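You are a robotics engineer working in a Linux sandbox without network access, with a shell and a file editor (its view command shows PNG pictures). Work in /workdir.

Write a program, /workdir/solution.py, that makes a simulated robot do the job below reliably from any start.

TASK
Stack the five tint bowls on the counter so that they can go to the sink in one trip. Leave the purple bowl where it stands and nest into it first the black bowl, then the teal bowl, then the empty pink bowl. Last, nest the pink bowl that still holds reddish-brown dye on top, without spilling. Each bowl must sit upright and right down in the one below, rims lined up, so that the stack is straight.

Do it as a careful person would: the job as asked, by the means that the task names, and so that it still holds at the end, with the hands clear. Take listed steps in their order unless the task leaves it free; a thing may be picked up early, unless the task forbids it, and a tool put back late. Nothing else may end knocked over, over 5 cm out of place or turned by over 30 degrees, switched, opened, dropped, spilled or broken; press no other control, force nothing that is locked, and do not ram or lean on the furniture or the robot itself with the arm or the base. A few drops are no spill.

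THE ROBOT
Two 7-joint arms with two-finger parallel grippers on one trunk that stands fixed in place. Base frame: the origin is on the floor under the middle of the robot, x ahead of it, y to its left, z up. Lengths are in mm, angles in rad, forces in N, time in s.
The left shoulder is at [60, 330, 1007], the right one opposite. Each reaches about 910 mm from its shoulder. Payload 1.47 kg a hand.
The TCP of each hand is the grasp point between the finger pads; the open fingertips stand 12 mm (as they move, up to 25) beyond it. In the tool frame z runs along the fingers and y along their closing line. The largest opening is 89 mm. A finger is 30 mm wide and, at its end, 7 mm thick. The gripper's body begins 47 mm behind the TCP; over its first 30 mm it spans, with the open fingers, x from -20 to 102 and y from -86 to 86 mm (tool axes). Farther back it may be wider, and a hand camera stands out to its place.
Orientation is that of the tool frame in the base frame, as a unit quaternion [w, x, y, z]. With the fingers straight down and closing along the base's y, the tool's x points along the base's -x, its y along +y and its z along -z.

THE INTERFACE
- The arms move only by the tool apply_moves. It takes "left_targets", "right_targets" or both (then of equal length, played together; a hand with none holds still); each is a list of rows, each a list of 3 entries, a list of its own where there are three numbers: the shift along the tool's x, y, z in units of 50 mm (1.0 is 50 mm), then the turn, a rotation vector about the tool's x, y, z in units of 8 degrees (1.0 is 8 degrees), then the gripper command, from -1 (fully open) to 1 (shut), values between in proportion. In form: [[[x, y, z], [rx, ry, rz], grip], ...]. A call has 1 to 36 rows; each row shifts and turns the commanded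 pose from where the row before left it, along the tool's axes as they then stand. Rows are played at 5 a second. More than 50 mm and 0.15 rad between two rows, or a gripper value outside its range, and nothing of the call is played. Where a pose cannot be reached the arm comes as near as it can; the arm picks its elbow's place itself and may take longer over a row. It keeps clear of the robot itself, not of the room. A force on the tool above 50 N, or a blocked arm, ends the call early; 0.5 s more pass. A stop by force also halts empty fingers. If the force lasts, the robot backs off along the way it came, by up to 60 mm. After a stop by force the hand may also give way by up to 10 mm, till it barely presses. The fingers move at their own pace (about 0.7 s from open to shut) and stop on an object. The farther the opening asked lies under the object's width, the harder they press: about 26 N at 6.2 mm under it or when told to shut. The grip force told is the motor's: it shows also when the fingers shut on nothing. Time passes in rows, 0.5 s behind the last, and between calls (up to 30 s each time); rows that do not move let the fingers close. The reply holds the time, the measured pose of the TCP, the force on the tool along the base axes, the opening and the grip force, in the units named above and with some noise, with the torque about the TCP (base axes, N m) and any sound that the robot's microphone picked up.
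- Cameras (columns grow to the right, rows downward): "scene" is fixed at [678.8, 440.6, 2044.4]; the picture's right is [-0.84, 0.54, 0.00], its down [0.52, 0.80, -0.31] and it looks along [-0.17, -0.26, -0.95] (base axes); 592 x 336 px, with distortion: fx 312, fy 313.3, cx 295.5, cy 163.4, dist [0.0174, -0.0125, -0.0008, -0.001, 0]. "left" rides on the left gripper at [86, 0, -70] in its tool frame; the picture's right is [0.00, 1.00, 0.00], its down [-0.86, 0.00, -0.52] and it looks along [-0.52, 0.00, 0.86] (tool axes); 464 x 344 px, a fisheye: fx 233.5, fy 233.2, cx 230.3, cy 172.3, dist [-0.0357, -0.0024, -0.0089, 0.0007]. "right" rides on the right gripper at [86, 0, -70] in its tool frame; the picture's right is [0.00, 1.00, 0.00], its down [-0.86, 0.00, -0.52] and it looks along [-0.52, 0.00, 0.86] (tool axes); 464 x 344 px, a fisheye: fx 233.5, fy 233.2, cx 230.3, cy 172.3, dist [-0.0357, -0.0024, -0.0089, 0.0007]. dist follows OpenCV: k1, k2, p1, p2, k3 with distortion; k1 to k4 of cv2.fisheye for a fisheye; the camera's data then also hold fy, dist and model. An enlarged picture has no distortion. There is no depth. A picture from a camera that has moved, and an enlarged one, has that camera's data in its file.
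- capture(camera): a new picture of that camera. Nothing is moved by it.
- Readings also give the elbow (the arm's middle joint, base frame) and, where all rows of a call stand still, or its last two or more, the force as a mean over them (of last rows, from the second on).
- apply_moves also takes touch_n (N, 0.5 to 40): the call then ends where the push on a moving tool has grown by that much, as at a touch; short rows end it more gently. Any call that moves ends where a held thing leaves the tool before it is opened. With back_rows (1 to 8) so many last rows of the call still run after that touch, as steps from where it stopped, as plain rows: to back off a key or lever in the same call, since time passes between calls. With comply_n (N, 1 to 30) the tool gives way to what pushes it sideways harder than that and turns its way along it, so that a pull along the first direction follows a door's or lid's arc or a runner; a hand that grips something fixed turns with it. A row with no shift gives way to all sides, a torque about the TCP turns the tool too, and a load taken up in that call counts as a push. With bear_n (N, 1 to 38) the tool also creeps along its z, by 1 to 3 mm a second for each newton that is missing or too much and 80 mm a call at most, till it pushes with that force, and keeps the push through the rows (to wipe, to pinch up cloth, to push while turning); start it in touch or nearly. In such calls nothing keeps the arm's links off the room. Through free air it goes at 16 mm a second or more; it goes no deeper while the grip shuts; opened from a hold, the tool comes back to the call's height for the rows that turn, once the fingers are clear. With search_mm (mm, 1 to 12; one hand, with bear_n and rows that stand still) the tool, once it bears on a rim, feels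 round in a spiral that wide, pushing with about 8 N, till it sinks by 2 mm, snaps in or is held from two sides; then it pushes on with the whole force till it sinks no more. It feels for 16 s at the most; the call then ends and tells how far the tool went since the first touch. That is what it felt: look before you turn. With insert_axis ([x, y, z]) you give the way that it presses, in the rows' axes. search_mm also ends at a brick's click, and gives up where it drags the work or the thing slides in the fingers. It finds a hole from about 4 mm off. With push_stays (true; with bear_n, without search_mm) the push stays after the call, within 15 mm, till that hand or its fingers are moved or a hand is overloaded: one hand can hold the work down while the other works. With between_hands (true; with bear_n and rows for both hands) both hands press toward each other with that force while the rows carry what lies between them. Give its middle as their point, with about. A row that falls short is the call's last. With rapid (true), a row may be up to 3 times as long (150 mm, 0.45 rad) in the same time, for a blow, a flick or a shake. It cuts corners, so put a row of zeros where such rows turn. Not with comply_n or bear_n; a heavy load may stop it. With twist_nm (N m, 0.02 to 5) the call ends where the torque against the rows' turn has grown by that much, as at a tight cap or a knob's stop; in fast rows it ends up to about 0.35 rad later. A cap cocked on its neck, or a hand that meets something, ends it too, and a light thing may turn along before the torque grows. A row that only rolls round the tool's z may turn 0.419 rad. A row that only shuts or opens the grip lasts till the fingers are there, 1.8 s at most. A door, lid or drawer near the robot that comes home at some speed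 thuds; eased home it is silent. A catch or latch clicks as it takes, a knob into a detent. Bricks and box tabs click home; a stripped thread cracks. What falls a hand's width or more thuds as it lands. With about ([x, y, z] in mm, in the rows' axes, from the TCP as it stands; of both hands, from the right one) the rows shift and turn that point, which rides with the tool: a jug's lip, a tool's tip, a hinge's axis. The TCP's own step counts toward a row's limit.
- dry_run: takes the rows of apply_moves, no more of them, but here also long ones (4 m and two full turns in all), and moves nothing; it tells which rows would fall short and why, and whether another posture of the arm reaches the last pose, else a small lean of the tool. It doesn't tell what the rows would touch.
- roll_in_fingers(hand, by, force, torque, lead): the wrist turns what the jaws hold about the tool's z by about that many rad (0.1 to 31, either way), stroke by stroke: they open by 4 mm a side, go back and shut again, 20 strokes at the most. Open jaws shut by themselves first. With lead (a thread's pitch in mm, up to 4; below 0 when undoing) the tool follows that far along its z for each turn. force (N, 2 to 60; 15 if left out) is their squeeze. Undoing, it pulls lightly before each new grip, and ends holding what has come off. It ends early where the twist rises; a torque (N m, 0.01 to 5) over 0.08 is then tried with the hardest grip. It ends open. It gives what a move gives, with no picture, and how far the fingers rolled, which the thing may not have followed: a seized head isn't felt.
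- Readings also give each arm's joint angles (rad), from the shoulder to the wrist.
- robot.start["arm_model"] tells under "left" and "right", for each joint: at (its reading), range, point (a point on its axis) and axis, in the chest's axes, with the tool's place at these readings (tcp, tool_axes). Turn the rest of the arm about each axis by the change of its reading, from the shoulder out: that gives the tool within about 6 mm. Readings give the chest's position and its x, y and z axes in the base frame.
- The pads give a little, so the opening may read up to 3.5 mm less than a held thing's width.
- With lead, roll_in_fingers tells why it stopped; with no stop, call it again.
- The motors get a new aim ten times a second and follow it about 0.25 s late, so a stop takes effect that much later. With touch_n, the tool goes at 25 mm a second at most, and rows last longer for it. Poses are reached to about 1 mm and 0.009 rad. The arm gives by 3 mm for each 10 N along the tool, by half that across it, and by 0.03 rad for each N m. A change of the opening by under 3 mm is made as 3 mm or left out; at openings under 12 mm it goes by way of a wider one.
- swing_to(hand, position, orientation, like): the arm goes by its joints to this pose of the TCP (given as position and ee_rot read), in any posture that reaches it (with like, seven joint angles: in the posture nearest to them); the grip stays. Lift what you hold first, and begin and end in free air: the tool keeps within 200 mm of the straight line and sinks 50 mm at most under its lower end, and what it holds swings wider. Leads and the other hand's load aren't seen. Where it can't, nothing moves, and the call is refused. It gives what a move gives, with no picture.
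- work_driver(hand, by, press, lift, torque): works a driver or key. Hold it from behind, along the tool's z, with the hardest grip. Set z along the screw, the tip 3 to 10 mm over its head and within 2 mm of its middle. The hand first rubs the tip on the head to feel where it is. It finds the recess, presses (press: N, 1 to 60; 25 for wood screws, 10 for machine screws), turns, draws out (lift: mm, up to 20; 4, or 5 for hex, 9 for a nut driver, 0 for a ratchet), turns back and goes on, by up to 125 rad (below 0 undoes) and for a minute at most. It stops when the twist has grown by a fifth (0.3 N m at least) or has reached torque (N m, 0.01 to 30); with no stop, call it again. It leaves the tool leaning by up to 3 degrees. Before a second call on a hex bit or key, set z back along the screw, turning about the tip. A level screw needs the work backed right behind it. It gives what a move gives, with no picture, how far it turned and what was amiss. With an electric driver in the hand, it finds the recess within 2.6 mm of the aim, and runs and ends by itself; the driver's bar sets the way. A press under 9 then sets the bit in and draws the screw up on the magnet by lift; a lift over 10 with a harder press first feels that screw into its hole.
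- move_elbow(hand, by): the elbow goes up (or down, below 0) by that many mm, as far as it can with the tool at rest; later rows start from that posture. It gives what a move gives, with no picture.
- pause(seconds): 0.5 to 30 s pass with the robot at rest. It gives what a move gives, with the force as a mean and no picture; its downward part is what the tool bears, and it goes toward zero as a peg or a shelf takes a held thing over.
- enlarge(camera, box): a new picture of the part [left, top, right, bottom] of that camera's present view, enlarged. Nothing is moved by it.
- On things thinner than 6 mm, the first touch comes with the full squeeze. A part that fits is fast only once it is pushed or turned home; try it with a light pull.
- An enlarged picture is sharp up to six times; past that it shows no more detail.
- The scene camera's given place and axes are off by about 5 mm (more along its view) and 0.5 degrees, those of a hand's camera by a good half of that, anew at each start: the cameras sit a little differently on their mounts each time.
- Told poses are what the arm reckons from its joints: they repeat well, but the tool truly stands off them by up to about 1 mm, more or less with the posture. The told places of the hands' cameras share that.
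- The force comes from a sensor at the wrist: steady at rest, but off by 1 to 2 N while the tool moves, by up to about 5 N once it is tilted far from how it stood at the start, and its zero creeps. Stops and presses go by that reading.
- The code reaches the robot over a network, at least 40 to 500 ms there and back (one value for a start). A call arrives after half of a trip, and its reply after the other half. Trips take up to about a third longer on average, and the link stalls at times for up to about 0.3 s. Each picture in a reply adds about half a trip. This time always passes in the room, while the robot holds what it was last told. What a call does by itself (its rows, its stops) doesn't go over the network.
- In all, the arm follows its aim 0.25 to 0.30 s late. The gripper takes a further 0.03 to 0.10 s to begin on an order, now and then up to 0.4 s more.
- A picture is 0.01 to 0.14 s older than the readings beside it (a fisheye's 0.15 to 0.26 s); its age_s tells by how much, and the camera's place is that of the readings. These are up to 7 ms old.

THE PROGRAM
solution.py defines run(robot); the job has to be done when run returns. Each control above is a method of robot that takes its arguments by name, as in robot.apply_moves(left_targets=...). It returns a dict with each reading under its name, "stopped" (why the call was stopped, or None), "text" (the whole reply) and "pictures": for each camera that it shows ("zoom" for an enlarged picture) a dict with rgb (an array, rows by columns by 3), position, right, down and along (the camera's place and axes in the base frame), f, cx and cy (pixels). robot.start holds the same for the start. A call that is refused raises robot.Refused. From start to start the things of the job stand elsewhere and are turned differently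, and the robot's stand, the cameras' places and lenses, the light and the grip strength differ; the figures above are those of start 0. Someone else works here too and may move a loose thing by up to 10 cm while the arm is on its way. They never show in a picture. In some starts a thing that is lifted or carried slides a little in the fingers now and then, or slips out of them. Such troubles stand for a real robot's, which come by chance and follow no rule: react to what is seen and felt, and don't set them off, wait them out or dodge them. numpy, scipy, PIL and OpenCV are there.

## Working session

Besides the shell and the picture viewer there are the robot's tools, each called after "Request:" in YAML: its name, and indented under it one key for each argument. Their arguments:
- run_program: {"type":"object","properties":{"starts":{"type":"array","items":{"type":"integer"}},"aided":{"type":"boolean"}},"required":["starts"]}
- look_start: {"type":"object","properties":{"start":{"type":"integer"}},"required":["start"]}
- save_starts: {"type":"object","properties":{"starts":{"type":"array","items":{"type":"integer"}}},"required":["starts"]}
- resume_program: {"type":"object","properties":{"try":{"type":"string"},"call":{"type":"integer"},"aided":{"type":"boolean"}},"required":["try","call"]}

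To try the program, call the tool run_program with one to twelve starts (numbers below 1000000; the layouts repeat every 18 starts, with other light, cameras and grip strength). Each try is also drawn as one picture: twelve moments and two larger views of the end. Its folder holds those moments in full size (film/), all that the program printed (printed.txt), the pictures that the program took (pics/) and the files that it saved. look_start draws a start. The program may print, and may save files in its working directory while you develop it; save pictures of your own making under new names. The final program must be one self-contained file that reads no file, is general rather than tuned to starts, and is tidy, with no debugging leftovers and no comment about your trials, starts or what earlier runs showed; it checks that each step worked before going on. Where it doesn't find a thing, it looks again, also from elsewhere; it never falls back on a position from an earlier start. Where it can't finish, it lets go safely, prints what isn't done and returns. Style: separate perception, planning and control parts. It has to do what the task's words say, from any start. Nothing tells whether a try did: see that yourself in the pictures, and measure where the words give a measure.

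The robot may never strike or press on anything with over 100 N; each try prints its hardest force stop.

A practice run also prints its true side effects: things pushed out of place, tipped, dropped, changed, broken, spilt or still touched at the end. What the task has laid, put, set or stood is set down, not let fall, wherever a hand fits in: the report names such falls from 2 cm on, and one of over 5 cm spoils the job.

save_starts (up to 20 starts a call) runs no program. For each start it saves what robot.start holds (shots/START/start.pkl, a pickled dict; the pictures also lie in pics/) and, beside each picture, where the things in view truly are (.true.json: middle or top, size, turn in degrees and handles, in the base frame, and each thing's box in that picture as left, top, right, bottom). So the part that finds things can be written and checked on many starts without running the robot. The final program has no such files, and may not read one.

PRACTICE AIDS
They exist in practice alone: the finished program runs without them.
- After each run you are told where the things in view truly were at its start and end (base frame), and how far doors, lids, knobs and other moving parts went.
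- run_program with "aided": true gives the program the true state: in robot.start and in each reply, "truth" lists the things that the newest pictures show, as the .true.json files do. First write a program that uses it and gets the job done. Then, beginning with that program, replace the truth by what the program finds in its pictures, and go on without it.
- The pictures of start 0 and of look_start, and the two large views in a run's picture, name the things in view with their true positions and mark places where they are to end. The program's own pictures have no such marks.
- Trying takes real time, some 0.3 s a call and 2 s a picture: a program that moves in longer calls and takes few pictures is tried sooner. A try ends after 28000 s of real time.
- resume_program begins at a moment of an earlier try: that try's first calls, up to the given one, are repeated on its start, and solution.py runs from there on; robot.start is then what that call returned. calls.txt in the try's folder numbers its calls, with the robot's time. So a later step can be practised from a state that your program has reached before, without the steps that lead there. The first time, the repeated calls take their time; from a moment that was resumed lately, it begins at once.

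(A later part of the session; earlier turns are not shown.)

Request:
run_program:
  starts: [1008,1009,1010,1011,1012,1013,1014,1015,1016]

```text
start 1008: the program ran to its end; ended at 419 s after 261 calls; force stops 0; side effects: none; picture: runs/020_start1008/film.png
truly, at the start (base frame, mm): black tint bowl middle [649.0, 304.0, 936.0], turned 0.0 degrees; purple tint bowl top [690.0, 124.0, 909.0], turned 0.0 degrees; teal tint bowl middle [575.0, -101.0, 936.0], turned 14.0 degrees; black bowl top [630.0, 304.0, 909.0], turned 0.0 degrees; pink tint bowl middle [602.0, 541.0, 936.0], turned 82.0 degrees; teal bowl top [557.0, -106.0, 909.0], turned 14.0 degrees; pink tint bowl middle [589.0, -340.0, 936.0], turned 92.0 degrees; pink tint bowl top [599.0, 523.0, 909.0], turned 82.0 degrees
truly, at the end (base frame, mm): black tint bowl middle [674.0, 137.0, 949.0], turned 143.0 degrees; teal tint bowl middle [682.0, 108.0, 963.0], turned -108.0 degrees; black bowl top [690.0, 126.0, 923.0], turned 143.0 degrees; pink tint bowl middle [682.0, 142.0, 978.0], turned 108.0 degrees; teal bowl top [690.0, 126.0, 937.0], turned -108.0 degrees; pink tint bowl middle [672.0, 113.0, 992.0], turned -144.0 degrees; pink tint bowl top [688.0, 126.0, 951.0], turned 108.0 degrees; second purple clip jaw middle [800.0, 443.0, 917.0], turned to -0.0 degrees (shut 0.0, open 28.0); purple sectioning clip middle [799.0, 441.0, 910.0], turned -110.0 degrees; measuring beaker middle [830.0, 560.0, 955.0], turned -90.0 degrees; black tint brush middle [819.0, -251.0, 908.0], turned -86.0 degrees; foil drawer middle [688.0, -163.0, 770.0], slid to 0.0 (shut 0.0, open 352.0); first purple clip jaw middle [830.0, 303.0, 917.0], turned to -0.0 degrees (shut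 0.0, open 28.0); purple sectioning clip middle [830.0, 301.0, 910.0], turned -80.0 degrees; tint drawer middle [688.0, 262.0, 770.0], slid to 0.0 (shut 0.0, open 352.0); top roller drawer middle [686.0, 687.0, 757.0], slid to 0.0 (shut 0.0, open 352.0)
truly, parts that move: foil drawer slides from 0 (shut) to 352 (open) mm: 0 at the start, 0 to 0 on the way, 0 at the end; first purple clip jaw turns from 0 (shut) to 28 (open) degrees: -0 at the start, -0 to -0 on the way, -0 at the end; second purple clip jaw turns from 0 (shut) to 28 (open) degrees: -0 at the start, -0 to -0 on the way, -0 at the end; tint drawer slides from 0 (shut) to 352 (open) mm: 0 at the start, 0 to 0 on the way, 0 at the end; top roller drawer slides from 0 (shut) to 352 (open) mm: 0 at the start, 0 to 0 on the way, 0 at the end; color mixer start button slides from 0 (shut) to 3 (open) mm: -0 at the start, -0 to -0 on the way, -0 at the end; color scale tare button slides from 0 (shut) to 2 (open) mm: -0 at the start, -0 to -0 on the way, -0 at the end; top perm drawer slides from 0 (shut) to 352 (open) mm: 0 at the start, 0 to 0 on the way, 0 at the end
The five bowls are stacked.

start 1009: the program ran to its end; ended at 352 s after 246 calls; force stops 0; side effects: none; picture: runs/020_start1009/film.png
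truly, at the start (base frame, mm): black tint bowl middle [660.0, 238.0, 936.0], turned -86.0 degrees; purple tint bowl top [698.0, 50.0, 909.0], turned 0.0 degrees; teal tint bowl middle [631.0, -221.0, 936.0], turned -136.0 degrees; black bowl top [659.0, 257.0, 909.0], turned -86.0 degrees; pink tint bowl middle [653.0, 464.0, 936.0], turned -44.0 degrees; teal bowl top [644.0, -208.0, 909.0], turned -136.0 degrees; pink tint bowl middle [631.0, -435.0, 936.0], turned -88.0 degrees; pink tint bowl top [640.0, 477.0, 909.0], turned -44.0 degrees; purple tint bowl middle [717.0, 50.0, 936.0], turned 0.0 degrees
truly, at the end (base frame, mm): black tint bowl middle [683.0, 64.0, 949.0], turned 144.0 degrees; teal tint bowl middle [692.0, 35.0, 963.0], turned -109.0 degrees; black bowl top [698.0, 52.0, 923.0], turned 144.0 degrees; pink tint bowl middle [692.0, 70.0, 977.0], turned 107.0 degrees; teal bowl top [699.0, 53.0, 937.0], turned -109.0 degrees; pink tint bowl middle [682.0, 42.0, 992.0], turned -145.0 degrees; pink tint bowl top [698.0, 52.0, 951.0], turned 107.0 degrees; second purple clip jaw middle [808.0, 369.0, 917.0], turned to -0.0 degrees (shut 0.0, open 28.0); purple sectioning clip middle [807.0, 367.0, 910.0], turned -110.0 degrees; black tint brush middle [827.0, -325.0, 908.0], turned -86.0 degrees; first purple clip jaw middle [838.0, 229.0, 917.0], turned to -0.0 degrees (shut 0.0, open 28.0); purple sectioning clip middle [838.0, 227.0, 910.0], turned -80.0 degrees; foil drawer middle [738.0, -163.0, 770.0], slid to 0.0 (shut 0.0, open 352.0); tint drawer middle [738.0, 262.0, 770.0], slid to 0.0 (shut 0.0, open 352.0); measuring beaker middle [880.0, 560.0, 955.0], turned -90.0 degrees; purple tint bowl middle [717.0, 53.0, 936.0], turned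 0.0 degrees
truly, parts that move: foil drawer slides from 0 (shut) to 352 (open) mm: 0 at the start, 0 to 0 on the way, 0 at the end; second purple clip jaw turns from 0 (shut) to 28 (open) degrees: -0 at the start, -0 to -0 on the way, -0 at the end; first purple clip jaw turns from 0 (shut) to 28 (open) degrees: -0 at the start, -0 to -0 on the way, -0 at the end; tint drawer slides from 0 (shut) to 352 (open) mm: 0 at the start, 0 to 0 on the way, 0 at the end; color mixer start button slides from 0 (shut) to 3 (open) mm: -0 at the start, -0 to -0 on the way, -0 at the end; top perm drawer slides from 0 (shut) to 352 (open) mm: 0 at the start, 0 to 0 on the way, 0 at the end; color scale tare button slides from 0 (shut) to 2 (open) mm: -0 at the start, -0 to -0 on the way, -0 at the end; top roller drawer slides from 0 (shut) to 352 (open) mm: 0 at the start, 0 to 0 on the way, 0 at the end
The five bowls are stacked.

start 1010: the program ran to its end; ended at 378 s after 245 calls; force stops 0; side effects: none; picture: runs/020_start1010/film.png
truly, at the start (base frame, mm): black tint bowl middle [689.0, 230.0, 936.0], turned 0.0 degrees; purple tint bowl top [730.0, 50.0, 909.0], turned 0.0 degrees; teal tint bowl middle [684.0, -130.0, 936.0], turned -10.0 degrees; black bowl top [670.0, 230.0, 909.0], turned 0.0 degrees; pink tint bowl middle [689.0, 527.0, 936.0], turned 139.0 degrees; teal bowl top [666.0, -127.0, 909.0], turned -10.0 degrees; pink tint bowl middle [666.0, -423.0, 936.0], turned -107.0 degrees; pink tint bowl top [703.0, 515.0, 909.0], turned 139.0 degrees; purple tint bowl middle [749.0, 50.0, 936.0], turned 0.0 degrees
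truly, at the end (base frame, mm): black tint bowl middle [714.0, 58.0, 949.0], turned 145.0 degrees; teal tint bowl middle [723.0, 29.0, 963.0], turned -108.0 degrees; black bowl top [730.0, 47.0, 923.0], turned 145.0 degrees; pink tint bowl middle [722.0, 64.0, 978.0], turned 109.0 degrees; teal bowl top [729.0, 47.0, 937.0], turned -108.0 degrees; pink tint bowl middle [713.0, 35.0, 992.0], turned -144.0 degrees; pink tint bowl top [729.0, 47.0, 951.0], turned 109.0 degrees; second purple clip jaw middle [840.0, 370.0, 917.0], turned to -0.0 degrees (shut 0.0, open 28.0); purple sectioning clip middle [839.0, 368.0, 910.0], turned -110.0 degrees; black tint brush middle [859.0, -325.0, 908.0], turned -86.0 degrees; first purple clip jaw middle [870.0, 229.0, 917.0], turned to -0.0 degrees (shut 0.0, open 28.0)
truly, parts that move: second purple clip jaw turns from 0 (shut) to 28 (open) degrees: -0 at the start, -0 to -0 on the way, -0 at the end; first purple clip jaw turns from 0 (shut) to 28 (open) degrees: -0 at the start, -0 to -0 on the way, -0 at the end; tint drawer slides from 0 (shut) to 352 (open) mm: 0 at the start, 0 to 0 on the way, 0 at the end; foil drawer slides from 0 (shut) to 352 (open) mm: 0 at the start, 0 to 0 on the way, 0 at the end; color mixer start button slides from 0 (shut) to 3 (open) mm: -0 at the start, -0 to -0 on the way, -0 at the end; color scale tare button slides from 0 (shut) to 2 (open) mm: -0 at the start, -0 to -0 on the way, -0 at the end; top roller drawer slides from 0 (shut) to 352 (open) mm: 0 at the start, 0 to 0 on the way, 0 at the end; top perm drawer slides from 0 (shut) to 352 (open) mm: 0 at the start, 0 to 0 on the way, 0 at the end
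The five bowls are stacked.

start 1011: the program ran to its end; ended at 440 s after 244 calls; force stops 0; side effects: none; picture: runs/020_start1011/film.png
truly, at the start (base frame, mm): black tint bowl middle [658.0, 218.0, 936.0], turned 99.0 degrees; purple tint bowl top [706.0, -27.0, 909.0], turned -88.0 degrees; teal tint bowl middle [609.0, -241.0, 936.0], turned -23.0 degrees; black bowl top [661.0, 200.0, 909.0], turned 99.0 degrees; pink tint bowl middle [579.0, 431.0, 936.0], turned -72.0 degrees; teal bowl top [592.0, -234.0, 909.0], turned -23.0 degrees; pink tint bowl middle [661.0, -486.0, 936.0], turned -34.0 degrees; pink tint bowl top [573.0, 449.0, 909.0], turned -72.0 degrees
truly, at the end (base frame, mm): black tint bowl middle [697.0, -14.0, 950.0], turned 127.0 degrees; teal tint bowl middle [698.0, -44.0, 963.0], turned -124.0 degrees; black bowl top [709.0, -27.0, 923.0], turned 127.0 degrees; pink tint bowl middle [697.0, -15.0, 978.0], turned 128.0 degrees; teal bowl top [709.0, -28.0, 937.0], turned -124.0 degrees; pink tint bowl middle [698.0, -45.0, 992.0], turned -124.0 degrees; pink tint bowl top [708.0, -29.0, 951.0], turned 128.0 degrees; second purple clip jaw middle [800.0, 280.0, 917.0], turned to -0.0 degrees (shut 0.0, open 28.0); purple sectioning clip middle [799.0, 278.0, 910.0], turned -110.0 degrees; black tint brush middle [819.0, -414.0, 908.0], turned -86.0 degrees; tint drawer middle [688.0, 212.0, 770.0], slid to 0.0 (shut 0.0, open 352.0); measuring beaker middle [830.0, 510.0, 955.0], turned -90.0 degrees; foil drawer middle [687.0, -213.0, 770.0], slid to 0.0 (shut 0.0, open 352.0); first purple clip jaw middle [830.0, 140.0, 917.0], turned to -0.0 degrees (shut 0.0, open 28.0); purple sectioning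 clip middle [830.0, 138.0, 910.0], turned -80.0 degrees; pink tail comb middle [810.0, -104.0, 907.0], turned -95.0 degrees
truly, parts that move: foil drawer slides from 0 (shut) to 352 (open) mm: 0 at the start, 0 to 0 on the way, 0 at the end; second purple clip jaw turns from 0 (shut) to 28 (open) degrees: -0 at the start, -0 to -0 on the way, -0 at the end; tint drawer slides from 0 (shut) to 352 (open) mm: 0 at the start, 0 to 0 on the way, 0 at the end; first purple clip jaw turns from 0 (shut) to 28 (open) degrees: -0 at the start, -0 to -0 on the way, -0 at the end; color mixer start button slides from 0 (shut) to 3 (open) mm: -0 at the start, -0 to -0 on the way, -0 at the end; color scale tare button slides from 0 (shut) to 2 (open) mm: -0 at the start, -0 to -0 on the way, -0 at the end; top perm drawer slides from 0 (shut) to 352 (open) mm: 0 at the start, 0 to 0 on the way, 0 at the end
The five bowls are stacked.

start 1012: the program ran to its end; ended at 389 s after 261 calls; force stops 0; side effects: none; picture: runs/020_start1012/film.png
truly, at the start (base frame, mm): black tint bowl middle [683.0, 219.0, 936.0], turned -2.0 degrees; purple tint bowl top [771.0, 50.0, 909.0], turned 0.0 degrees; teal tint bowl middle [729.0, -140.0, 936.0], turned 0.0 degrees; black bowl top [664.0, 220.0, 909.0], turned -2.0 degrees; pink tint bowl middle [636.0, 452.0, 936.0], turned -46.0 degrees; teal bowl top [711.0, -140.0, 909.0], turned 0.0 degrees; pink tint bowl middle [738.0, -306.0, 936.0], turned 166.0 degrees; pink tint bowl top [623.0, 465.0, 909.0], turned -46.0 degrees
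truly, at the end (base frame, mm): black tint bowl middle [757.0, 60.0, 949.0], turned 145.0 degrees; teal tint bowl middle [756.0, 38.0, 963.0], turned -144.0 degrees; black bowl top [773.0, 49.0, 923.0], turned 145.0 degrees; pink tint bowl middle [756.0, 60.0, 977.0], turned 145.0 degrees; teal bowl top [772.0, 49.0, 937.0], turned -144.0 degrees; pink tint bowl middle [756.0, 38.0, 992.0], turned -143.0 degrees; pink tint bowl top [772.0, 49.0, 951.0], turned 145.0 degrees; second purple clip jaw middle [881.0, 369.0, 917.0], turned to -0.0 degrees (shut 0.0, open 28.0); purple sectioning clip middle [880.0, 367.0, 910.0], turned -110.0 degrees; tint drawer middle [738.0, 262.0, 770.0], slid to 0.0 (shut 0.0, open 352.0); foil drawer middle [738.0, -163.0, 770.0], slid to 0.0 (shut 0.0, open 352.0); measuring beaker middle [880.0, 560.0, 955.0], turned -90.0 degrees; black tint brush middle [900.0, -325.0, 908.0], turned -86.0 degrees
truly, parts that move: foil drawer slides from 0 (shut) to 352 (open) mm: 0 at the start, 0 to 0 on the way, 0 at the end; first purple clip jaw turns from 0 (shut) to 28 (open) degrees: -0 at the start, -0 to -0 on the way, -0 at the end; second purple clip jaw turns from 0 (shut) to 28 (open) degrees: -0 at the start, -0 to -0 on the way, -0 at the end; tint drawer slides from 0 (shut) to 352 (open) mm: 0 at the start, 0 to 0 on the way, 0 at the end; color mixer start button slides from 0 (shut) to 3 (open) mm: -0 at the start, -0 to -0 on the way, -0 at the end; color scale tare button slides from 0 (shut) to 2 (open) mm: -0 at the start, -0 to -0 on the way, -0 at the end; color mixer whisk turns from 0 (shut) to 360 (open) degrees: -0 at the start, -0 to -0 on the way, -0 at the end; top roller drawer slides from 0 (shut) to 352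 (open) mm: 0 at the start, 0 to 0 on the way, 0 at the end
The five bowls are stacked.

start 1013: the program ran to its end; ended at 400 s after 266 calls; force stops 0; side effects: none; picture: runs/020_start1013/film.png
truly, at the start (base frame, mm): black tint bowl middle [636.0, 254.0, 936.0], turned 36.0 degrees; purple tint bowl top [740.0, 19.0, 909.0], turned 0.0 degrees; teal tint bowl middle [699.0, -174.0, 936.0], turned 165.0 degrees; black bowl top [621.0, 243.0, 909.0], turned 36.0 degrees; pink tint bowl middle [711.0, 520.0, 936.0], turned 77.0 degrees; teal bowl top [717.0, -179.0, 909.0], turned 165.0 degrees; pink tint bowl middle [703.0, -413.0, 936.0], turned -25.0 degrees; pink tint bowl top [707.0, 502.0, 909.0], turned 77.0 degrees
truly, at the end (base frame, mm): black tint bowl middle [735.0, 34.0, 950.0], turned 109.0 degrees; teal tint bowl middle [726.0, 6.0, 964.0], turned -143.0 degrees; pink tint bowl middle [725.0, 27.0, 977.0], turned 145.0 degrees; teal bowl top [741.0, 16.0, 937.0], turned -143.0 degrees; pink tint bowl middle [735.0, -1.0, 992.0], turned -107.0 degrees; pink tint bowl top [741.0, 16.0, 951.0], turned 145.0 degrees; second purple clip jaw middle [850.0, 338.0, 917.0], turned to -0.0 degrees (shut 0.0, open 28.0); purple sectioning clip middle [849.0, 336.0, 910.0], turned -110.0 degrees; tint drawer middle [738.0, 262.0, 770.0], slid to 0.0 (shut 0.0, open 352.0); black tint brush middle [869.0, -356.0, 908.0], turned -86.0 degrees; foil drawer middle [738.0, -163.0, 770.0], slid to 0.0 (shut 0.0, open 352.0); measuring beaker middle [880.0, 560.0, 955.0], turned -90.0 degrees
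truly, parts that move: foil drawer slides from 0 (shut) to 352 (open) mm: 0 at the start, 0 to 0 on the way, 0 at the end; second purple clip jaw turns from 0 (shut) to 28 (open) degrees: -0 at the start, -0 to -0 on the way, -0 at the end; tint drawer slides from 0 (shut) to 352 (open) mm: 0 at the start, 0 to 0 on the way, 0 at the end; first purple clip jaw turns from 0 (shut) to 28 (open) degrees: -0 at the start, -0 to -0 on the way, -0 at the end; color scale tare button slides from 0 (shut) to 2 (open) mm: -0 at the start, -0 to -0 on the way, -0 at the end; color mixer start button slides from 0 (shut) to 3 (open) mm: -0 at the start, -0 to -0 on the way, -0 at the end; top roller drawer slides from 0 (shut) to 352 (open) mm: 0 at the start, 0 to 0 on the way, 0 at the end; top perm drawer slides from 0 (shut) to 352 (open) mm: 0 at the start, 0 to 0 on the way, 0 at the end
The five bowls are stacked.

start 1014: the program ran to its end; ended at 353 s after 239 calls; force stops 0; side effects: none; picture: runs/020_start1014/film.png
truly, at the start (base frame, mm): black tint bowl middle [772.0, 245.0, 936.0], turned -94.0 degrees; purple tint bowl top [802.0, 65.0, 909.0], turned -178.0 degrees; teal tint bowl middle [747.0, -136.0, 936.0], turned -175.0 degrees; black bowl top [773.0, 264.0, 909.0], turned -94.0 degrees; pink tint bowl middle [661.0, 462.0, 936.0], turned 99.0 degrees; teal bowl top [765.0, -134.0, 909.0], turned -175.0 degrees; pink tint bowl middle [749.0, -403.0, 936.0], turned -163.0 degrees; pink tint bowl top [664.0, 444.0, 909.0], turned 99.0 degrees
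truly, at the end (base frame, mm): black tint bowl middle [787.0, 75.0, 949.0], turned 149.0 degrees; teal tint bowl middle [788.0, 54.0, 964.0], turned -140.0 degrees; black bowl top [803.0, 66.0, 923.0], turned 149.0 degrees; pink tint bowl middle [787.0, 75.0, 978.0], turned 147.0 degrees; teal bowl top [802.0, 66.0, 937.0], turned -140.0 degrees; pink tint bowl middle [788.0, 53.0, 992.0], turned -140.0 degrees; pink tint bowl top [802.0, 66.0, 951.0], turned 147.0 degrees; second purple clip jaw middle [900.0, 396.0, 917.0], turned to -0.0 degrees (shut 0.0, open 28.0); purple sectioning clip middle [899.0, 394.0, 910.0], turned -110.0 degrees
truly, parts that move: first purple clip jaw turns from 0 (shut) to 28 (open) degrees: -0 at the start, -0 to -0 on the way, -0 at the end; second purple clip jaw turns from 0 (shut) to 28 (open) degrees: -0 at the start, -0 to -0 on the way, -0 at the end; tint drawer slides from 0 (shut) to 352 (open) mm: 0 at the start, 0 to 0 on the way, 0 at the end; color mixer whisk turns from 0 (shut) to 360 (open) degrees: -0 at the start, -0 to -0 on the way, -0 at the end; color mixer start button slides from 0 (shut) to 3 (open) mm: -0 at the start, -0 to -0 on the way, -0 at the end; foil drawer slides from 0 (shut) to 352 (open) mm: 0 at the start, 0 to 0 on the way, 0 at the end; color scale tare button slides from 0 (shut) to 2 (open) mm: -0 at the start, -0 to -0 on the way, -0 at the end; top roller drawer slides from 0 (shut) to 352 (open) mm: 0 at the start, 0 to 0 on the way, 0 at the end
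The five bowls are stacked.

start 1015: the program ran to its end; ended at 424 s after 269 calls; force stops 0; side effects: none; picture: runs/020_start1015/film.png
truly, at the start (base frame, mm): black tint bowl middle [680.0, 180.0, 936.0], turned 0.0 degrees; purple tint bowl top [721.0, 0.0, 909.0], turned 0.0 degrees; teal tint bowl middle [679.0, -190.0, 936.0], turned 0.0 degrees; black bowl top [661.0, 180.0, 909.0], turned 0.0 degrees; pink tint bowl middle [668.0, 384.0, 936.0], turned 174.0 degrees; teal bowl top [661.0, -190.0, 909.0], turned 0.0 degrees; pink tint bowl middle [683.0, -371.0, 936.0], turned -161.0 degrees; pink tint bowl top [686.0, 382.0, 909.0], turned 174.0 degrees
truly, at the end (base frame, mm): black tint bowl middle [715.0, 13.0, 949.0], turned 109.0 degrees; teal tint bowl middle [715.0, -22.0, 963.0], turned -106.0 degrees; black bowl top [722.0, -5.0, 923.0], turned 109.0 degrees; pink tint bowl middle [705.0, 6.0, 978.0], turned 145.0 degrees; teal bowl top [721.0, -4.0, 937.0], turned -106.0 degrees; pink tint bowl middle [705.0, -16.0, 991.0], turned -142.0 degrees; pink tint bowl top [721.0, -3.0, 951.0], turned 145.0 degrees; second purple clip jaw middle [831.0, 319.0, 917.0], turned to -0.0 degrees (shut 0.0, open 28.0); purple sectioning clip middle [830.0, 317.0, 910.0], turned -110.0 degrees; black tint brush middle [850.0, -375.0, 908.0], turned -86.0 degrees; first purple clip jaw middle [861.0, 179.0, 917.0], turned to -0.0 degrees (shut 0.0, open 28.0); purple sectioning clip middle [861.0, 177.0, 910.0], turned -80.0 degrees
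truly, parts that move: second purple clip jaw turns from 0 (shut) to 28 (open) degrees: -0 at the start, -0 to -0 on the way, -0 at the end; first purple clip jaw turns from 0 (shut) to 28 (open) degrees: -0 at the start, -0 to -0 on the way, -0 at the end; tint drawer slides from 0 (shut) to 352 (open) mm: 0 at the start, 0 to 0 on the way, 0 at the end; foil drawer slides from 0 (shut) to 352 (open) mm: 0 at the start, 0 to 0 on the way, 0 at the end; color mixer start button slides from 0 (shut) to 3 (open) mm: -0 at the start, -0 to -0 on the way, -0 at the end; color scale tare button slides from 0 (shut) to 2 (open) mm: -0 at the start, -0 to -0 on the way, -0 at the end; top roller drawer slides from 0 (shut) to 352 (open) mm: 0 at the start, 0 to 0 on the way, 0 at the end; top perm drawer slides from 0 (shut) to 352 (open) mm: 0 at the start, 0 to 0 on the way, 0 at the end
Trying again: the teal bowl has swung down in the fingers.
The five bowls are stacked.

start 1016: the program ran to its end; ended at 421 s after 262 calls; force stops 0; side effects: none; picture: runs/020_start1016/film.png
truly, at the start (base frame, mm): black tint bowl middle [749.0, 260.0, 936.0], turned 0.0 degrees; purple tint bowl top [790.0, 80.0, 909.0], turned 0.0 degrees; teal tint bowl middle [682.0, -115.0, 936.0], turned 70.0 degrees; black bowl top [730.0, 260.0, 909.0], turned 0.0 degrees; pink tint bowl middle [750.0, 516.0, 936.0], turned -45.0 degrees; teal bowl top [676.0, -132.0, 909.0], turned 70.0 degrees; pink tint bowl middle [756.0, -363.0, 936.0], turned -156.0 degrees; pink tint bowl top [737.0, 529.0, 909.0], turned -45.0 degrees; purple tint bowl middle [809.0, 80.0, 936.0], turned 0.0 degrees
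truly, at the end (base frame, mm): black tint bowl middle [776.0, 90.0, 949.0], turned 144.0 degrees; teal tint bowl middle [776.0, 68.0, 963.0], turned -144.0 degrees; pink tint bowl middle [775.0, 90.0, 977.0], turned 143.0 degrees; teal bowl top [791.0, 79.0, 937.0], turned -144.0 degrees; pink tint bowl middle [775.0, 68.0, 992.0], turned -145.0 degrees; pink tint bowl top [791.0, 78.0, 951.0], turned 143.0 degrees; second purple clip jaw middle [900.0, 400.0, 917.0], turned to -0.0 degrees (shut 0.0, open 28.0); purple sectioning clip middle [899.0, 398.0, 910.0], turned -110.0 degrees; foil drawer middle [788.0, -163.0, 770.0], slid to 0.0 (shut 0.0, open 352.0)
truly, parts that move: foil drawer slides from 0 (shut) to 352 (open) mm: 0 at the start, 0 to 0 on the way, 0 at the end; first purple clip jaw turns from 0 (shut) to 28 (open) degrees: -0 at the start, -0 to -0 on the way, -0 at the end; second purple clip jaw turns from 0 (shut) to 28 (open) degrees: -0 at the start, -0 to -0 on the way, -0 at the end; tint drawer slides from 0 (shut) to 352 (open) mm: 0 at the start, 0 to 0 on the way, 0 at the end; color mixer start button slides from 0 (shut) to 3 (open) mm: -0 at the start, -0 to -0 on the way, -0 at the end; top roller drawer slides from 0 (shut) to 352 (open) mm: 0 at the start, 0 to 0 on the way, 0 at the end; color scale tare button slides from 0 (shut) to 2 (open) mm: -0 at the start, -0 to -0 on the way, -0 at the end; color mixer whisk turns from 0 (shut) to 360 (open) degrees: -0 at the start, -0 to -0 on the way, -0 at the end
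The five bowls are stacked.
```

```bash
cd /workdir && md5sum solution.py dev/final_v1.py && wc solution.py && ls runs | tail -15
```

```text
28269ac3982aa3013e8f93a271d7984b  solution.py
28269ac3982aa3013e8f93a271d7984b  dev/final_v1.py
 1418  7410 61915 solution.py
018_start46
018_start47
019_start48
019_start49
019_start50
019_start54
020_start1008
020_start1009
020_start1010
020_start1011
020_start1012
020_start1013
020_start1014
020_start1015
020_start1016
```

Request:
run_program:
  starts: [1017,1018,1019,1020,1021,1022,1023,1024,1025]
  aided: false

```text
start 1017: the program ran to its end; ended at 415 s after 269 calls; force stops 0; side effects: none; picture: runs/021_start1017/film.png
truly, at the start (base frame, mm): black tint bowl middle [702.0, 194.0, 936.0], turned -1.0 degrees; purple tint bowl top [740.0, -4.0, 909.0], turned 0.0 degrees; teal tint bowl middle [704.0, -214.0, 936.0], turned -74.0 degrees; black bowl top [683.0, 194.0, 909.0], turned -1.0 degrees; pink tint bowl middle [700.0, 378.0, 936.0], turned -70.0 degrees; teal bowl top [699.0, -196.0, 909.0], turned -74.0 degrees; pink tint bowl middle [703.0, -468.0, 936.0], turned 85.0 degrees; pink tint bowl top [694.0, 396.0, 909.0], turned -70.0 degrees
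truly, at the end (base frame, mm): black tint bowl middle [736.0, 6.0, 949.0], turned 109.0 degrees; teal tint bowl middle [727.0, -23.0, 963.0], turned -143.0 degrees; black bowl top [743.0, -11.0, 923.0], turned 109.0 degrees; pink tint bowl middle [726.0, -1.0, 977.0], turned 145.0 degrees; teal bowl top [742.0, -10.0, 937.0], turned -143.0 degrees; pink tint bowl middle [736.0, -30.0, 992.0], turned -107.0 degrees; pink tint bowl top [742.0, -11.0, 951.0], turned 145.0 degrees; second purple clip jaw middle [850.0, 315.0, 917.0], turned to -0.0 degrees (shut 0.0, open 28.0); purple sectioning clip middle [849.0, 313.0, 910.0], turned -110.0 degrees; tint drawer middle [738.0, 262.0, 770.0], slid to 0.0 (shut 0.0, open 352.0); black tint brush middle [869.0, -379.0, 908.0], turned -86.0 degrees
truly, parts that move: second purple clip jaw turns from 0 (shut) to 28 (open) degrees: -0 at the start, -0 to -0 on the way, -0 at the end; first purple clip jaw turns from 0 (shut) to 28 (open) degrees: -0 at the start, -0 to -0 on the way, -0 at the end; tint drawer slides from 0 (shut) to 352 (open) mm: 0 at the start, 0 to 0 on the way, 0 at the end; color mixer start button slides from 0 (shut) to 3 (open) mm: -0 at the start, -0 to -0 on the way, -0 at the end; foil drawer slides from 0 (shut) to 352 (open) mm: 0 at the start, 0 to 0 on the way, 0 at the end; color scale tare button slides from 0 (shut) to 2 (open) mm: -0 at the start, -0 to -0 on the way, -0 at the end; top perm drawer slides from 0 (shut) to 352 (open) mm: 0 at the start, 0 to 0 on the way, 0 at the end; top roller drawer slides from 0 (shut) to 352 (open) mm: 0 at the start, 0 to 0 on the way, 0 at the end
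The five bowls are stacked.

start 1018: the program ran to its end; ended at 336 s after 229 calls; force stops 0; side effects: none; picture: runs/021_start1018/film.png
truly, at the start (base frame, mm): black tint bowl middle [630.0, 296.0, 936.0], turned 77.0 degrees; purple tint bowl top [689.0, 50.0, 909.0], turned 0.0 degrees; teal tint bowl middle [639.0, -133.0, 936.0], turned -111.0 degrees; black bowl top [626.0, 278.0, 909.0], turned 77.0 degrees; pink tint bowl middle [684.0, 531.0, 936.0], turned 0.0 degrees; teal bowl top [646.0, -116.0, 909.0], turned -111.0 degrees; pink tint bowl middle [603.0, -395.0, 936.0], turned 95.0 degrees; pink tint bowl top [665.0, 531.0, 909.0], turned 0.0 degrees; purple tint bowl middle [708.0, 50.0, 936.0], turned 0.0 degrees
truly, at the end (base frame, mm): black tint bowl middle [682.0, 63.0, 949.0], turned 110.0 degrees; teal tint bowl middle [682.0, 28.0, 964.0], turned -107.0 degrees; black bowl top [689.0, 45.0, 923.0], turned 110.0 degrees; pink tint bowl middle [672.0, 57.0, 978.0], turned 145.0 degrees; teal bowl top [688.0, 45.0, 937.0], turned -107.0 degrees; pink tint bowl middle [672.0, 35.0, 992.0], turned -143.0 degrees; pink tint bowl top [687.0, 46.0, 951.0], turned 145.0 degrees; second purple clip jaw middle [799.0, 370.0, 917.0], turned to -0.0 degrees (shut 0.0, open 28.0); purple sectioning clip middle [798.0, 368.0, 910.0], turned -110.0 degrees; black tint brush middle [818.0, -325.0, 908.0], turned -86.0 degrees; first purple clip jaw middle [829.0, 229.0, 917.0], turned to -0.0 degrees (shut 0.0, open 28.0); purple sectioning clip middle [829.0, 228.0, 910.0], turned -80.0 degrees; tint drawer middle [738.0, 262.0, 770.0], slid to 0.0 (shut 0.0, open 352.0); foil drawer middle [738.0, -163.0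, 770.0], slid to 0.0 (shut 0.0, open 352.0); measuring beaker middle [880.0, 560.0, 955.0], turned -90.0 degrees; purple tint bowl middle [707.0, 46.0, 936.0], turned 1.0 degrees
truly, parts that move: foil drawer slides from 0 (shut) to 352 (open) mm: 0 at the start, 0 to 0 on the way, 0 at the end; second purple clip jaw turns from 0 (shut) to 28 (open) degrees: -0 at the start, -0 to -0 on the way, -0 at the end; first purple clip jaw turns from 0 (shut) to 28 (open) degrees: -0 at the start, -0 to -0 on the way, -0 at the end; tint drawer slides from 0 (shut) to 352 (open) mm: 0 at the start, 0 to 0 on the way, 0 at the end; color mixer start button slides from 0 (shut) to 3 (open) mm: -0 at the start, -0 to -0 on the way, -0 at the end; color scale tare button slides from 0 (shut) to 2 (open) mm: -0 at the start, -0 to -0 on the way, -0 at the end; top roller drawer slides from 0 (shut) to 352 (open) mm: 0 at the start, 0 to 0 on the way, 0 at the end
The five bowls are stacked.

start 1019: the program ran to its end; ended at 397 s after 259 calls; force stops 0; side effects: none; picture: runs/021_start1019/film.png
truly, at the start (base frame, mm): black tint bowl middle [667.0, 180.0, 936.0], turned 0.0 degrees; purple tint bowl top [708.0, 0.0, 909.0], turned 0.0 degrees; teal tint bowl middle [678.0, -210.0, 936.0], turned 104.0 degrees; black bowl top [648.0, 180.0, 909.0], turned 0.0 degrees; pink tint bowl middle [668.0, 388.0, 936.0], turned 90.0 degrees; teal bowl top [683.0, -228.0, 909.0], turned 104.0 degrees; pink tint bowl middle [686.0, -446.0, 936.0], turned -42.0 degrees; pink tint bowl top [668.0, 370.0, 909.0], turned 90.0 degrees
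truly, at the end (base frame, mm): black tint bowl middle [701.0, 12.0, 950.0], turned 109.0 degrees; teal tint bowl middle [701.0, -24.0, 963.0], turned -108.0 degrees; black bowl top [708.0, -5.0, 923.0], turned 109.0 degrees; pink tint bowl middle [691.0, 4.0, 978.0], turned 145.0 degrees; teal bowl top [708.0, -5.0, 937.0], turned -108.0 degrees; pink tint bowl middle [691.0, -18.0, 992.0], turned -143.0 degrees; pink tint bowl top [707.0, -5.0, 951.0], turned 145.0 degrees; second purple clip jaw middle [818.0, 319.0, 917.0], turned to -0.0 degrees (shut 0.0, open 28.0); purple sectioning clip middle [817.0, 317.0, 910.0], turned -110.0 degrees; black tint brush middle [837.0, -375.0, 908.0], turned -86.0 degrees; first purple clip jaw middle [848.0, 179.0, 917.0], turned to -0.0 degrees (shut 0.0, open 28.0); purple sectioning clip middle [848.0, 177.0, 910.0], turned -80.0 degrees; purple tint bowl middle [726.0, -5.0, 936.0], turned 1.0 degrees
truly, parts that move: second purple clip jaw turns from 0 (shut) to 28 (open) degrees: -0 at the start, -0 to -0 on the way, -0 at the end; first purple clip jaw turns from 0 (shut) to 28 (open) degrees: -0 at the start, -0 to -0 on the way, -0 at the end; tint drawer slides from 0 (shut) to 352 (open) mm: 0 at the start, 0 to 0 on the way, 0 at the end; foil drawer slides from 0 (shut) to 352 (open) mm: 0 at the start, 0 to 0 on the way, 0 at the end; color mixer start button slides from 0 (shut) to 3 (open) mm: -0 at the start, -0 to -0 on the way, -0 at the end; color scale tare button slides from 0 (shut) to 2 (open) mm: -0 at the start, -0 to -0 on the way, -0 at the end; top roller drawer slides from 0 (shut) to 352 (open) mm: 0 at the start, 0 to 0 on the way, 0 at the end; top perm drawer slides from 0 (shut) to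 352 (open) mm: 0 at the start, 0 to 0 on the way, 0 at the end
The five bowls are stacked.

start 1020: the program ran to its end; ended at 442 s after 274 calls; force stops 0; side effects: none; picture: runs/021_start1020/film.png
truly, at the start (base frame, mm): black tint bowl middle [742.0, 264.0, 936.0], turned 6.0 degrees; purple tint bowl top [740.0, 92.0, 909.0], turned 0.0 degrees; teal tint bowl middle [727.0, -97.0, 936.0], turned -73.0 degrees; black bowl top [724.0, 262.0, 909.0], turned 6.0 degrees; pink tint bowl middle [656.0, 527.0, 936.0], turned 125.0 degrees; teal bowl top [721.0, -79.0, 909.0], turned -73.0 degrees; pink tint bowl middle [683.0, -315.0, 936.0], turned -36.0 degrees; pink tint bowl top [667.0, 512.0, 909.0], turned 125.0 degrees
truly, at the end (base frame, mm): black tint bowl middle [724.0, 102.0, 949.0], turned 144.0 degrees; teal tint bowl middle [732.0, 73.0, 963.0], turned -108.0 degrees; black bowl top [740.0, 91.0, 923.0], turned 144.0 degrees; pink tint bowl middle [732.0, 108.0, 978.0], turned 108.0 degrees; teal bowl top [738.0, 91.0, 937.0], turned -108.0 degrees; pink tint bowl middle [723.0, 79.0, 992.0], turned -145.0 degrees; pink tint bowl top [738.0, 91.0, 951.0], turned 108.0 degrees; second purple clip jaw middle [850.0, 411.0, 917.0], turned to -0.0 degrees (shut 0.0, open 28.0); purple sectioning clip middle [849.0, 409.0, 910.0], turned -110.0 degrees; foil drawer middle [738.0, -163.0, 770.0], slid to 0.0 (shut 0.0, open 352.0); black tint brush middle [869.0, -283.0, 908.0], turned -86.0 degrees; measuring beaker middle [880.0, 560.0, 955.0], turned -90.0 degrees; tint drawer middle [738.0, 262.0, 770.0], slid to 0.0 (shut 0.0, open 352.0)
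truly, parts that move: foil drawer slides from 0 (shut) to 352 (open) mm: 0 at the start, 0 to 0 on the way, 0 at the end; first purple clip jaw turns from 0 (shut) to 28 (open) degrees: -0 at the start, -0 to -0 on the way, -0 at the end; second purple clip jaw turns from 0 (shut) to 28 (open) degrees: -0 at the start, -0 to -0 on the way, -0 at the end; tint drawer slides from 0 (shut) to 352 (open) mm: 0 at the start, 0 to 0 on the way, 0 at the end; color mixer start button slides from 0 (shut) to 3 (open) mm: -0 at the start, -0 to -0 on the way, -0 at the end; color scale tare button slides from 0 (shut) to 2 (open) mm: -0 at the start, -0 to -0 on the way, -0 at the end; top roller drawer slides from 0 (shut) to 352 (open) mm: 0 at the start, 0 to 0 on the way, 0 at the end; top perm drawer slides from 0 (shut) to 352 (open) mm: 0 at the start, 0 to 0 on the way, 0 at the end
The five bowls are stacked.

start 1021: the program ran to its end; ended at 390 s after 254 calls; force stops 0; side effects: none; picture: runs/021_start1021/film.png
truly, at the start (base frame, mm): black tint bowl middle [699.0, 311.0, 936.0], turned 0.0 degrees; purple tint bowl top [740.0, 131.0, 909.0], turned 0.0 degrees; teal tint bowl middle [615.0, -57.0, 936.0], turned -3.0 degrees; black bowl top [680.0, 311.0, 909.0], turned 0.0 degrees; pink tint bowl middle [679.0, 553.0, 936.0], turned 45.0 degrees; teal bowl top [597.0, -56.0, 909.0], turned -3.0 degrees; pink tint bowl middle [710.0, -338.0, 936.0], turned -148.0 degrees; pink tint bowl top [666.0, 540.0, 909.0], turned 45.0 degrees
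truly, at the end (base frame, mm): black tint bowl middle [724.0, 143.0, 949.0], turned 143.0 degrees; teal tint bowl middle [723.0, 122.0, 963.0], turned -144.0 degrees; black bowl top [739.0, 133.0, 923.0], turned 143.0 degrees; pink tint bowl middle [733.0, 150.0, 978.0], turned 107.0 degrees; teal bowl top [739.0, 132.0, 937.0], turned -144.0 degrees; pink tint bowl middle [732.0, 114.0, 992.0], turned -109.0 degrees; pink tint bowl top [739.0, 133.0, 951.0], turned 107.0 degrees; second purple clip jaw middle [850.0, 450.0, 917.0], turned to -0.0 degrees (shut 0.0, open 28.0); purple sectioning clip middle [849.0, 448.0, 910.0], turned -110.0 degrees; foil drawer middle [738.0, -163.0, 770.0], slid to 0.0 (shut 0.0, open 352.0); measuring beaker middle [880.0, 560.0, 955.0], turned -90.0 degrees; black tint brush middle [869.0, -244.0, 908.0], turned -86.0 degrees
truly, parts that move: foil drawer slides from 0 (shut) to 352 (open) mm: 0 at the start, 0 to 0 on the way, 0 at the end; first purple clip jaw turns from 0 (shut) to 28 (open) degrees: -0 at the start, -0 to -0 on the way, -0 at the end; second purple clip jaw turns from 0 (shut) to 28 (open) degrees: -0 at the start, -0 to -0 on the way, -0 at the end; tint drawer slides from 0 (shut) to 352 (open) mm: 0 at the start, 0 to 0 on the way, 0 at the end; color mixer start button slides from 0 (shut) to 3 (open) mm: -0 at the start, -0 to -0 on the way, -0 at the end; color scale tare button slides from 0 (shut) to 2 (open) mm: -0 at the start, -0 to -0 on the way, -0 at the end; top roller drawer slides from 0 (shut) to 352 (open) mm: 0 at the start, 0 to 0 on the way, 0 at the end; color mixer whisk turns from 0 (shut) to 360 (open) degrees: -0 at the start, -0 to -0 on the way, -0 at the end
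The five bowls are stacked.

start 1022: the program ran to its end; ended at 323 s after 223 calls; force stops 0; side effects: none; picture: runs/021_start1022/film.png
truly, at the start (base frame, mm): black tint bowl middle [664.0, 246.0, 936.0], turned -11.0 degrees; purple tint bowl top [743.0, 51.0, 909.0], turned -162.0 degrees; teal tint bowl middle [709.0, -140.0, 936.0], turned -167.0 degrees; black bowl top [646.0, 249.0, 909.0], turned -11.0 degrees; pink tint bowl middle [617.0, 491.0, 936.0], turned -81.0 degrees; teal bowl top [727.0, -136.0, 909.0], turned -167.0 degrees; pink tint bowl middle [698.0, -327.0, 936.0], turned -162.0 degrees; pink tint bowl top [614.0, 509.0, 909.0], turned -81.0 degrees
truly, at the end (base frame, mm): black tint bowl middle [733.0, 66.0, 949.0], turned 125.0 degrees; teal tint bowl middle [732.0, 36.0, 964.0], turned -128.0 degrees; pink tint bowl middle [733.0, 66.0, 978.0], turned 124.0 degrees; teal bowl top [743.0, 50.0, 937.0], turned -128.0 degrees; pink tint bowl middle [732.0, 36.0, 992.0], turned -128.0 degrees; pink tint bowl top [743.0, 50.0, 951.0], turned 124.0 degrees; second purple clip jaw middle [850.0, 383.0, 917.0], turned to -0.0 degrees (shut 0.0, open 28.0); purple sectioning clip middle [849.0, 381.0, 910.0], turned -110.0 degrees; tint drawer middle [738.0, 312.0, 770.0], slid to 0.0 (shut 0.0, open 352.0); black tint brush middle [869.0, -312.0, 908.0], turned -86.0 degrees; foil drawer middle [738.0, -113.0, 770.0], slid to 0.0 (shut 0.0, open 352.0)
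truly, parts that move: foil drawer slides from 0 (shut) to 352 (open) mm: 0 at the start, 0 to 0 on the way, 0 at the end; second purple clip jaw turns from 0 (shut) to 28 (open) degrees: -0 at the start, -0 to -0 on the way, -0 at the end; first purple clip jaw turns from 0 (shut) to 28 (open) degrees: -0 at the start, -0 to -0 on the way, -0 at the end; tint drawer slides from 0 (shut) to 352 (open) mm: 0 at the start, 0 to 0 on the way, 0 at the end; color scale tare button slides from 0 (shut) to 2 (open) mm: -0 at the start, -0 to -0 on the way, -0 at the end; color mixer start button slides from 0 (shut) to 3 (open) mm: -0 at the start, -0 to -0 on the way, -0 at the end; top roller drawer slides from 0 (shut) to 352 (open) mm: 0 at the start, 0 to 0 on the way, 0 at the end; top perm drawer slides from 0 (shut) to 352 (open) mm: 0 at the start, 0 to 0 on the way, 0 at the end
The five bowls are stacked.

start 1023: the program ran to its end; ended at 368 s after 255 calls; force stops 0; side effects: none; picture: runs/021_start1023/film.png
truly, at the start (base frame, mm): black tint bowl middle [602.0, 266.0, 936.0], turned 19.0 degrees; purple tint bowl top [611.0, 31.0, 909.0], turned -7.0 degrees; teal tint bowl middle [595.0, -140.0, 936.0], turned 0.0 degrees; black bowl top [584.0, 260.0, 909.0], turned 19.0 degrees; pink tint bowl middle [594.0, 510.0, 936.0], turned 66.0 degrees; teal bowl top [577.0, -140.0, 909.0], turned 0.0 degrees; pink tint bowl middle [597.0, -369.0, 936.0], turned -90.0 degrees; pink tint bowl top [586.0, 493.0, 909.0], turned 66.0 degrees; purple tint bowl middle [629.0, 28.0, 936.0], turned -7.0 degrees
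truly, at the end (base frame, mm): black tint bowl middle [598.0, 41.0, 949.0], turned 137.0 degrees; teal tint bowl middle [604.0, 12.0, 963.0], turned -114.0 degrees; pink tint bowl middle [608.0, 47.0, 977.0], turned 102.0 degrees; teal bowl top [612.0, 29.0, 937.0], turned -114.0 degrees; pink tint bowl middle [603.0, 12.0, 992.0], turned -115.0 degrees; pink tint bowl top [612.0, 28.0, 951.0], turned 102.0 degrees; second purple clip jaw middle [747.0, 369.0, 917.0], turned to -0.0 degrees (shut 0.0, open 28.0); purple sectioning clip middle [746.0, 367.0, 910.0], turned -110.0 degrees; black tint brush middle [766.0, -325.0, 908.0], turned -86.0 degrees; first purple clip jaw middle [777.0, 229.0, 917.0], turned to -0.0 degrees (shut 0.0, open 28.0); purple sectioning clip middle [777.0, 227.0, 910.0], turned -80.0 degrees; tint drawer middle [688.0, 262.0, 770.0], slid to 0.0 (shut 0.0, open 352.0); measuring beaker middle [830.0, 560.0, 955.0], turned -90.0 degrees; foil drawer middle [688.0, -163.0, 770.0], slid to 0.0 (shut 0.0, open 352.0); purple tint bowl middle [630.0, 26.0, 936.0], turned -7.0 degrees; pink tail comb middle [757.0, -15.0, 907.0], turned -95.0 degrees
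truly, parts that move: foil drawer slides from 0 (shut) to 352 (open) mm: 0 at the start, 0 to 0 on the way, 0 at the end; second purple clip jaw turns from 0 (shut) to 28 (open) degrees: -0 at the start, -0 to -0 on the way, -0 at the end; first purple clip jaw turns from 0 (shut) to 28 (open) degrees: -0 at the start, -0 to -0 on the way, -0 at the end; tint drawer slides from 0 (shut) to 352 (open) mm: 0 at the start, 0 to 0 on the way, 0 at the end; color scale tare button slides from 0 (shut) to 2 (open) mm: -0 at the start, -0 to -0 on the way, -0 at the end; top roller drawer slides from 0 (shut) to 352 (open) mm: 0 at the start, 0 to 0 on the way, 0 at the end; color mixer start button slides from 0 (shut) to 3 (open) mm: -0 at the start, -0 to -0 on the way, -0 at the end
The five bowls are stacked.

start 1024: the program ran to its end; ended at 429 s after 230 calls; force stops 0; side effects: none; picture: runs/021_start1024/film.png
truly, at the start (base frame, mm): black tint bowl middle [599.0, 169.0, 936.0], turned 164.0 degrees; purple tint bowl top [630.0, 0.0, 909.0], turned 0.0 degrees; teal tint bowl middle [607.0, -188.0, 936.0], turned -1.0 degrees; black bowl top [617.0, 164.0, 909.0], turned 164.0 degrees; pink tint bowl middle [589.0, 407.0, 936.0], turned -101.0 degrees; teal bowl top [589.0, -188.0, 909.0], turned -1.0 degrees; pink tint bowl middle [605.0, -420.0, 936.0], turned -118.0 degrees; pink tint bowl top [592.0, 425.0, 909.0], turned -101.0 degrees; purple tint bowl middle [649.0, 0.0, 936.0], turned 0.0 degrees
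truly, at the end (base frame, mm): black tint bowl middle [623.0, 19.0, 950.0], turned 107.0 degrees; teal tint bowl middle [622.0, -17.0, 963.0], turned -109.0 degrees; black bowl top [629.0, 1.0, 923.0], turned 107.0 degrees; pink tint bowl middle [613.0, 12.0, 977.0], turned 144.0 degrees; teal bowl top [628.0, 1.0, 937.0], turned -109.0 degrees; pink tint bowl middle [613.0, -10.0, 992.0], turned -145.0 degrees; pink tint bowl top [628.0, 0.0, 951.0], turned 144.0 degrees; second purple clip jaw middle [740.0, 319.0, 917.0], turned to -0.0 degrees (shut 0.0, open 28.0); purple sectioning clip middle [739.0, 318.0, 910.0], turned -110.0 degrees; black tint brush middle [759.0, -375.0, 908.0], turned -86.0 degrees; first purple clip jaw middle [770.0, 179.0, 917.0], turned to -0.0 degrees (shut 0.0, open 28.0); purple sectioning clip middle [770.0, 177.0, 910.0], turned -80.0 degrees; measuring beaker middle [830.0, 510.0, 955.0], turned -90.0 degrees; foil drawer middle [687.0, -213.0, 770.0], slid to 0.0 (shut 0.0, open 352.0); tint drawer middle [688.0, 212.0, 770.0], slid to 0.0 (shut 0.0, open 352.0); pink tail comb middle [750.0, -65.0, 907.0], turned -95.0 degrees
truly, parts that move: foil drawer slides from 0 (shut) to 352 (open) mm: 0 at the start, 0 to 0 on the way, 0 at the end; second purple clip jaw turns from 0 (shut) to 28 (open) degrees: -0 at the start, -0 to -0 on the way, -0 at the end; first purple clip jaw turns from 0 (shut) to 28 (open) degrees: -0 at the start, -0 to -0 on the way, -0 at the end; tint drawer slides from 0 (shut) to 352 (open) mm: 0 at the start, 0 to 0 on the way, 0 at the end; color mixer start button slides from 0 (shut) to 3 (open) mm: -0 at the start, -0 to -0 on the way, -0 at the end; color scale tare button slides from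 0 (shut) to 2 (open) mm: -0 at the start, -0 to -0 on the way, -0 at the end; top perm drawer slides from 0 (shut) to 352 (open) mm: 0 at the start, 0 to 0 on the way, 0 at the end
The five bowls are stacked.

start 1025: the program ran to its end; ended at 341 s after 250 calls; force stops 0; side effects: none; picture: runs/021_start1025/film.png
truly, at the start (base frame, mm): black tint bowl middle [660.0, 217.0, 936.0], turned 16.0 degrees; purple tint bowl top [702.0, 3.0, 909.0], turned 91.0 degrees; teal tint bowl middle [652.0, -161.0, 936.0], turned 10.0 degrees; black bowl top [642.0, 212.0, 909.0], turned 16.0 degrees; pink tint bowl middle [646.0, 422.0, 936.0], turned 101.0 degrees; teal bowl top [634.0, -164.0, 909.0], turned 10.0 degrees; pink tint bowl middle [644.0, -384.0, 936.0], turned -180.0 degrees; pink tint bowl top [649.0, 404.0, 909.0], turned 101.0 degrees
truly, at the end (base frame, mm): black tint bowl middle [687.0, 11.0, 949.0], turned 127.0 degrees; teal tint bowl middle [688.0, -19.0, 963.0], turned -125.0 degrees; black bowl top [699.0, -4.0, 923.0], turned 127.0 degrees; pink tint bowl middle [687.0, 11.0, 978.0], turned 127.0 degrees; teal bowl top [699.0, -3.0, 937.0], turned -125.0 degrees; pink tint bowl middle [687.0, -20.0, 992.0], turned -125.0 degrees; pink tint bowl top [699.0, -3.0, 951.0], turned 127.0 degrees; second purple clip jaw middle [815.0, 369.0, 917.0], turned to -0.0 degrees (shut 0.0, open 28.0); purple sectioning clip middle [814.0, 367.0, 910.0], turned -110.0 degrees; black tint brush middle [834.0, -325.0, 908.0], turned -86.0 degrees; first purple clip jaw middle [845.0, 229.0, 917.0], turned to -0.0 degrees (shut 0.0, open 28.0); purple sectioning clip middle [845.0, 227.0, 910.0], turned -80.0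 degrees; tint drawer middle [738.0, 262.0, 770.0], slid to 0.0 (shut 0.0, open 352.0); purple tint bowl middle [698.0, 15.0, 936.0], turned 91.0 degrees; foil drawer middle [738.0, -163.0, 770.0], slid to 0.0 (shut 0.0, open 352.0)
truly, parts that move: foil drawer slides from 0 (shut) to 352 (open) mm: 0 at the start, 0 to 0 on the way, 0 at the end; second purple clip jaw turns from 0 (shut) to 28 (open) degrees: -0 at the start, -0 to -0 on the way, -0 at the end; first purple clip jaw turns from 0 (shut) to 28 (open) degrees: -0 at the start, -0 to -0 on the way, -0 at the end; tint drawer slides from 0 (shut) to 352 (open) mm: 0 at the start, 0 to 0 on the way, 0 at the end; color mixer start button slides from 0 (shut) to 3 (open) mm: -0 at the start, -0 to -0 on the way, -0 at the end; color scale tare button slides from 0 (shut) to 2 (open) mm: -0 at the start, -0 to -0 on the way, -0 at the end; top roller drawer slides from 0 (shut) to 352 (open) mm: 0 at the start, 0 to 0 on the way, 0 at the end; top perm drawer slides from 0 (shut) to 352 (open) mm: 0 at the start, 0 to 0 on the way, 0 at the end
The five bowls are stacked.
```

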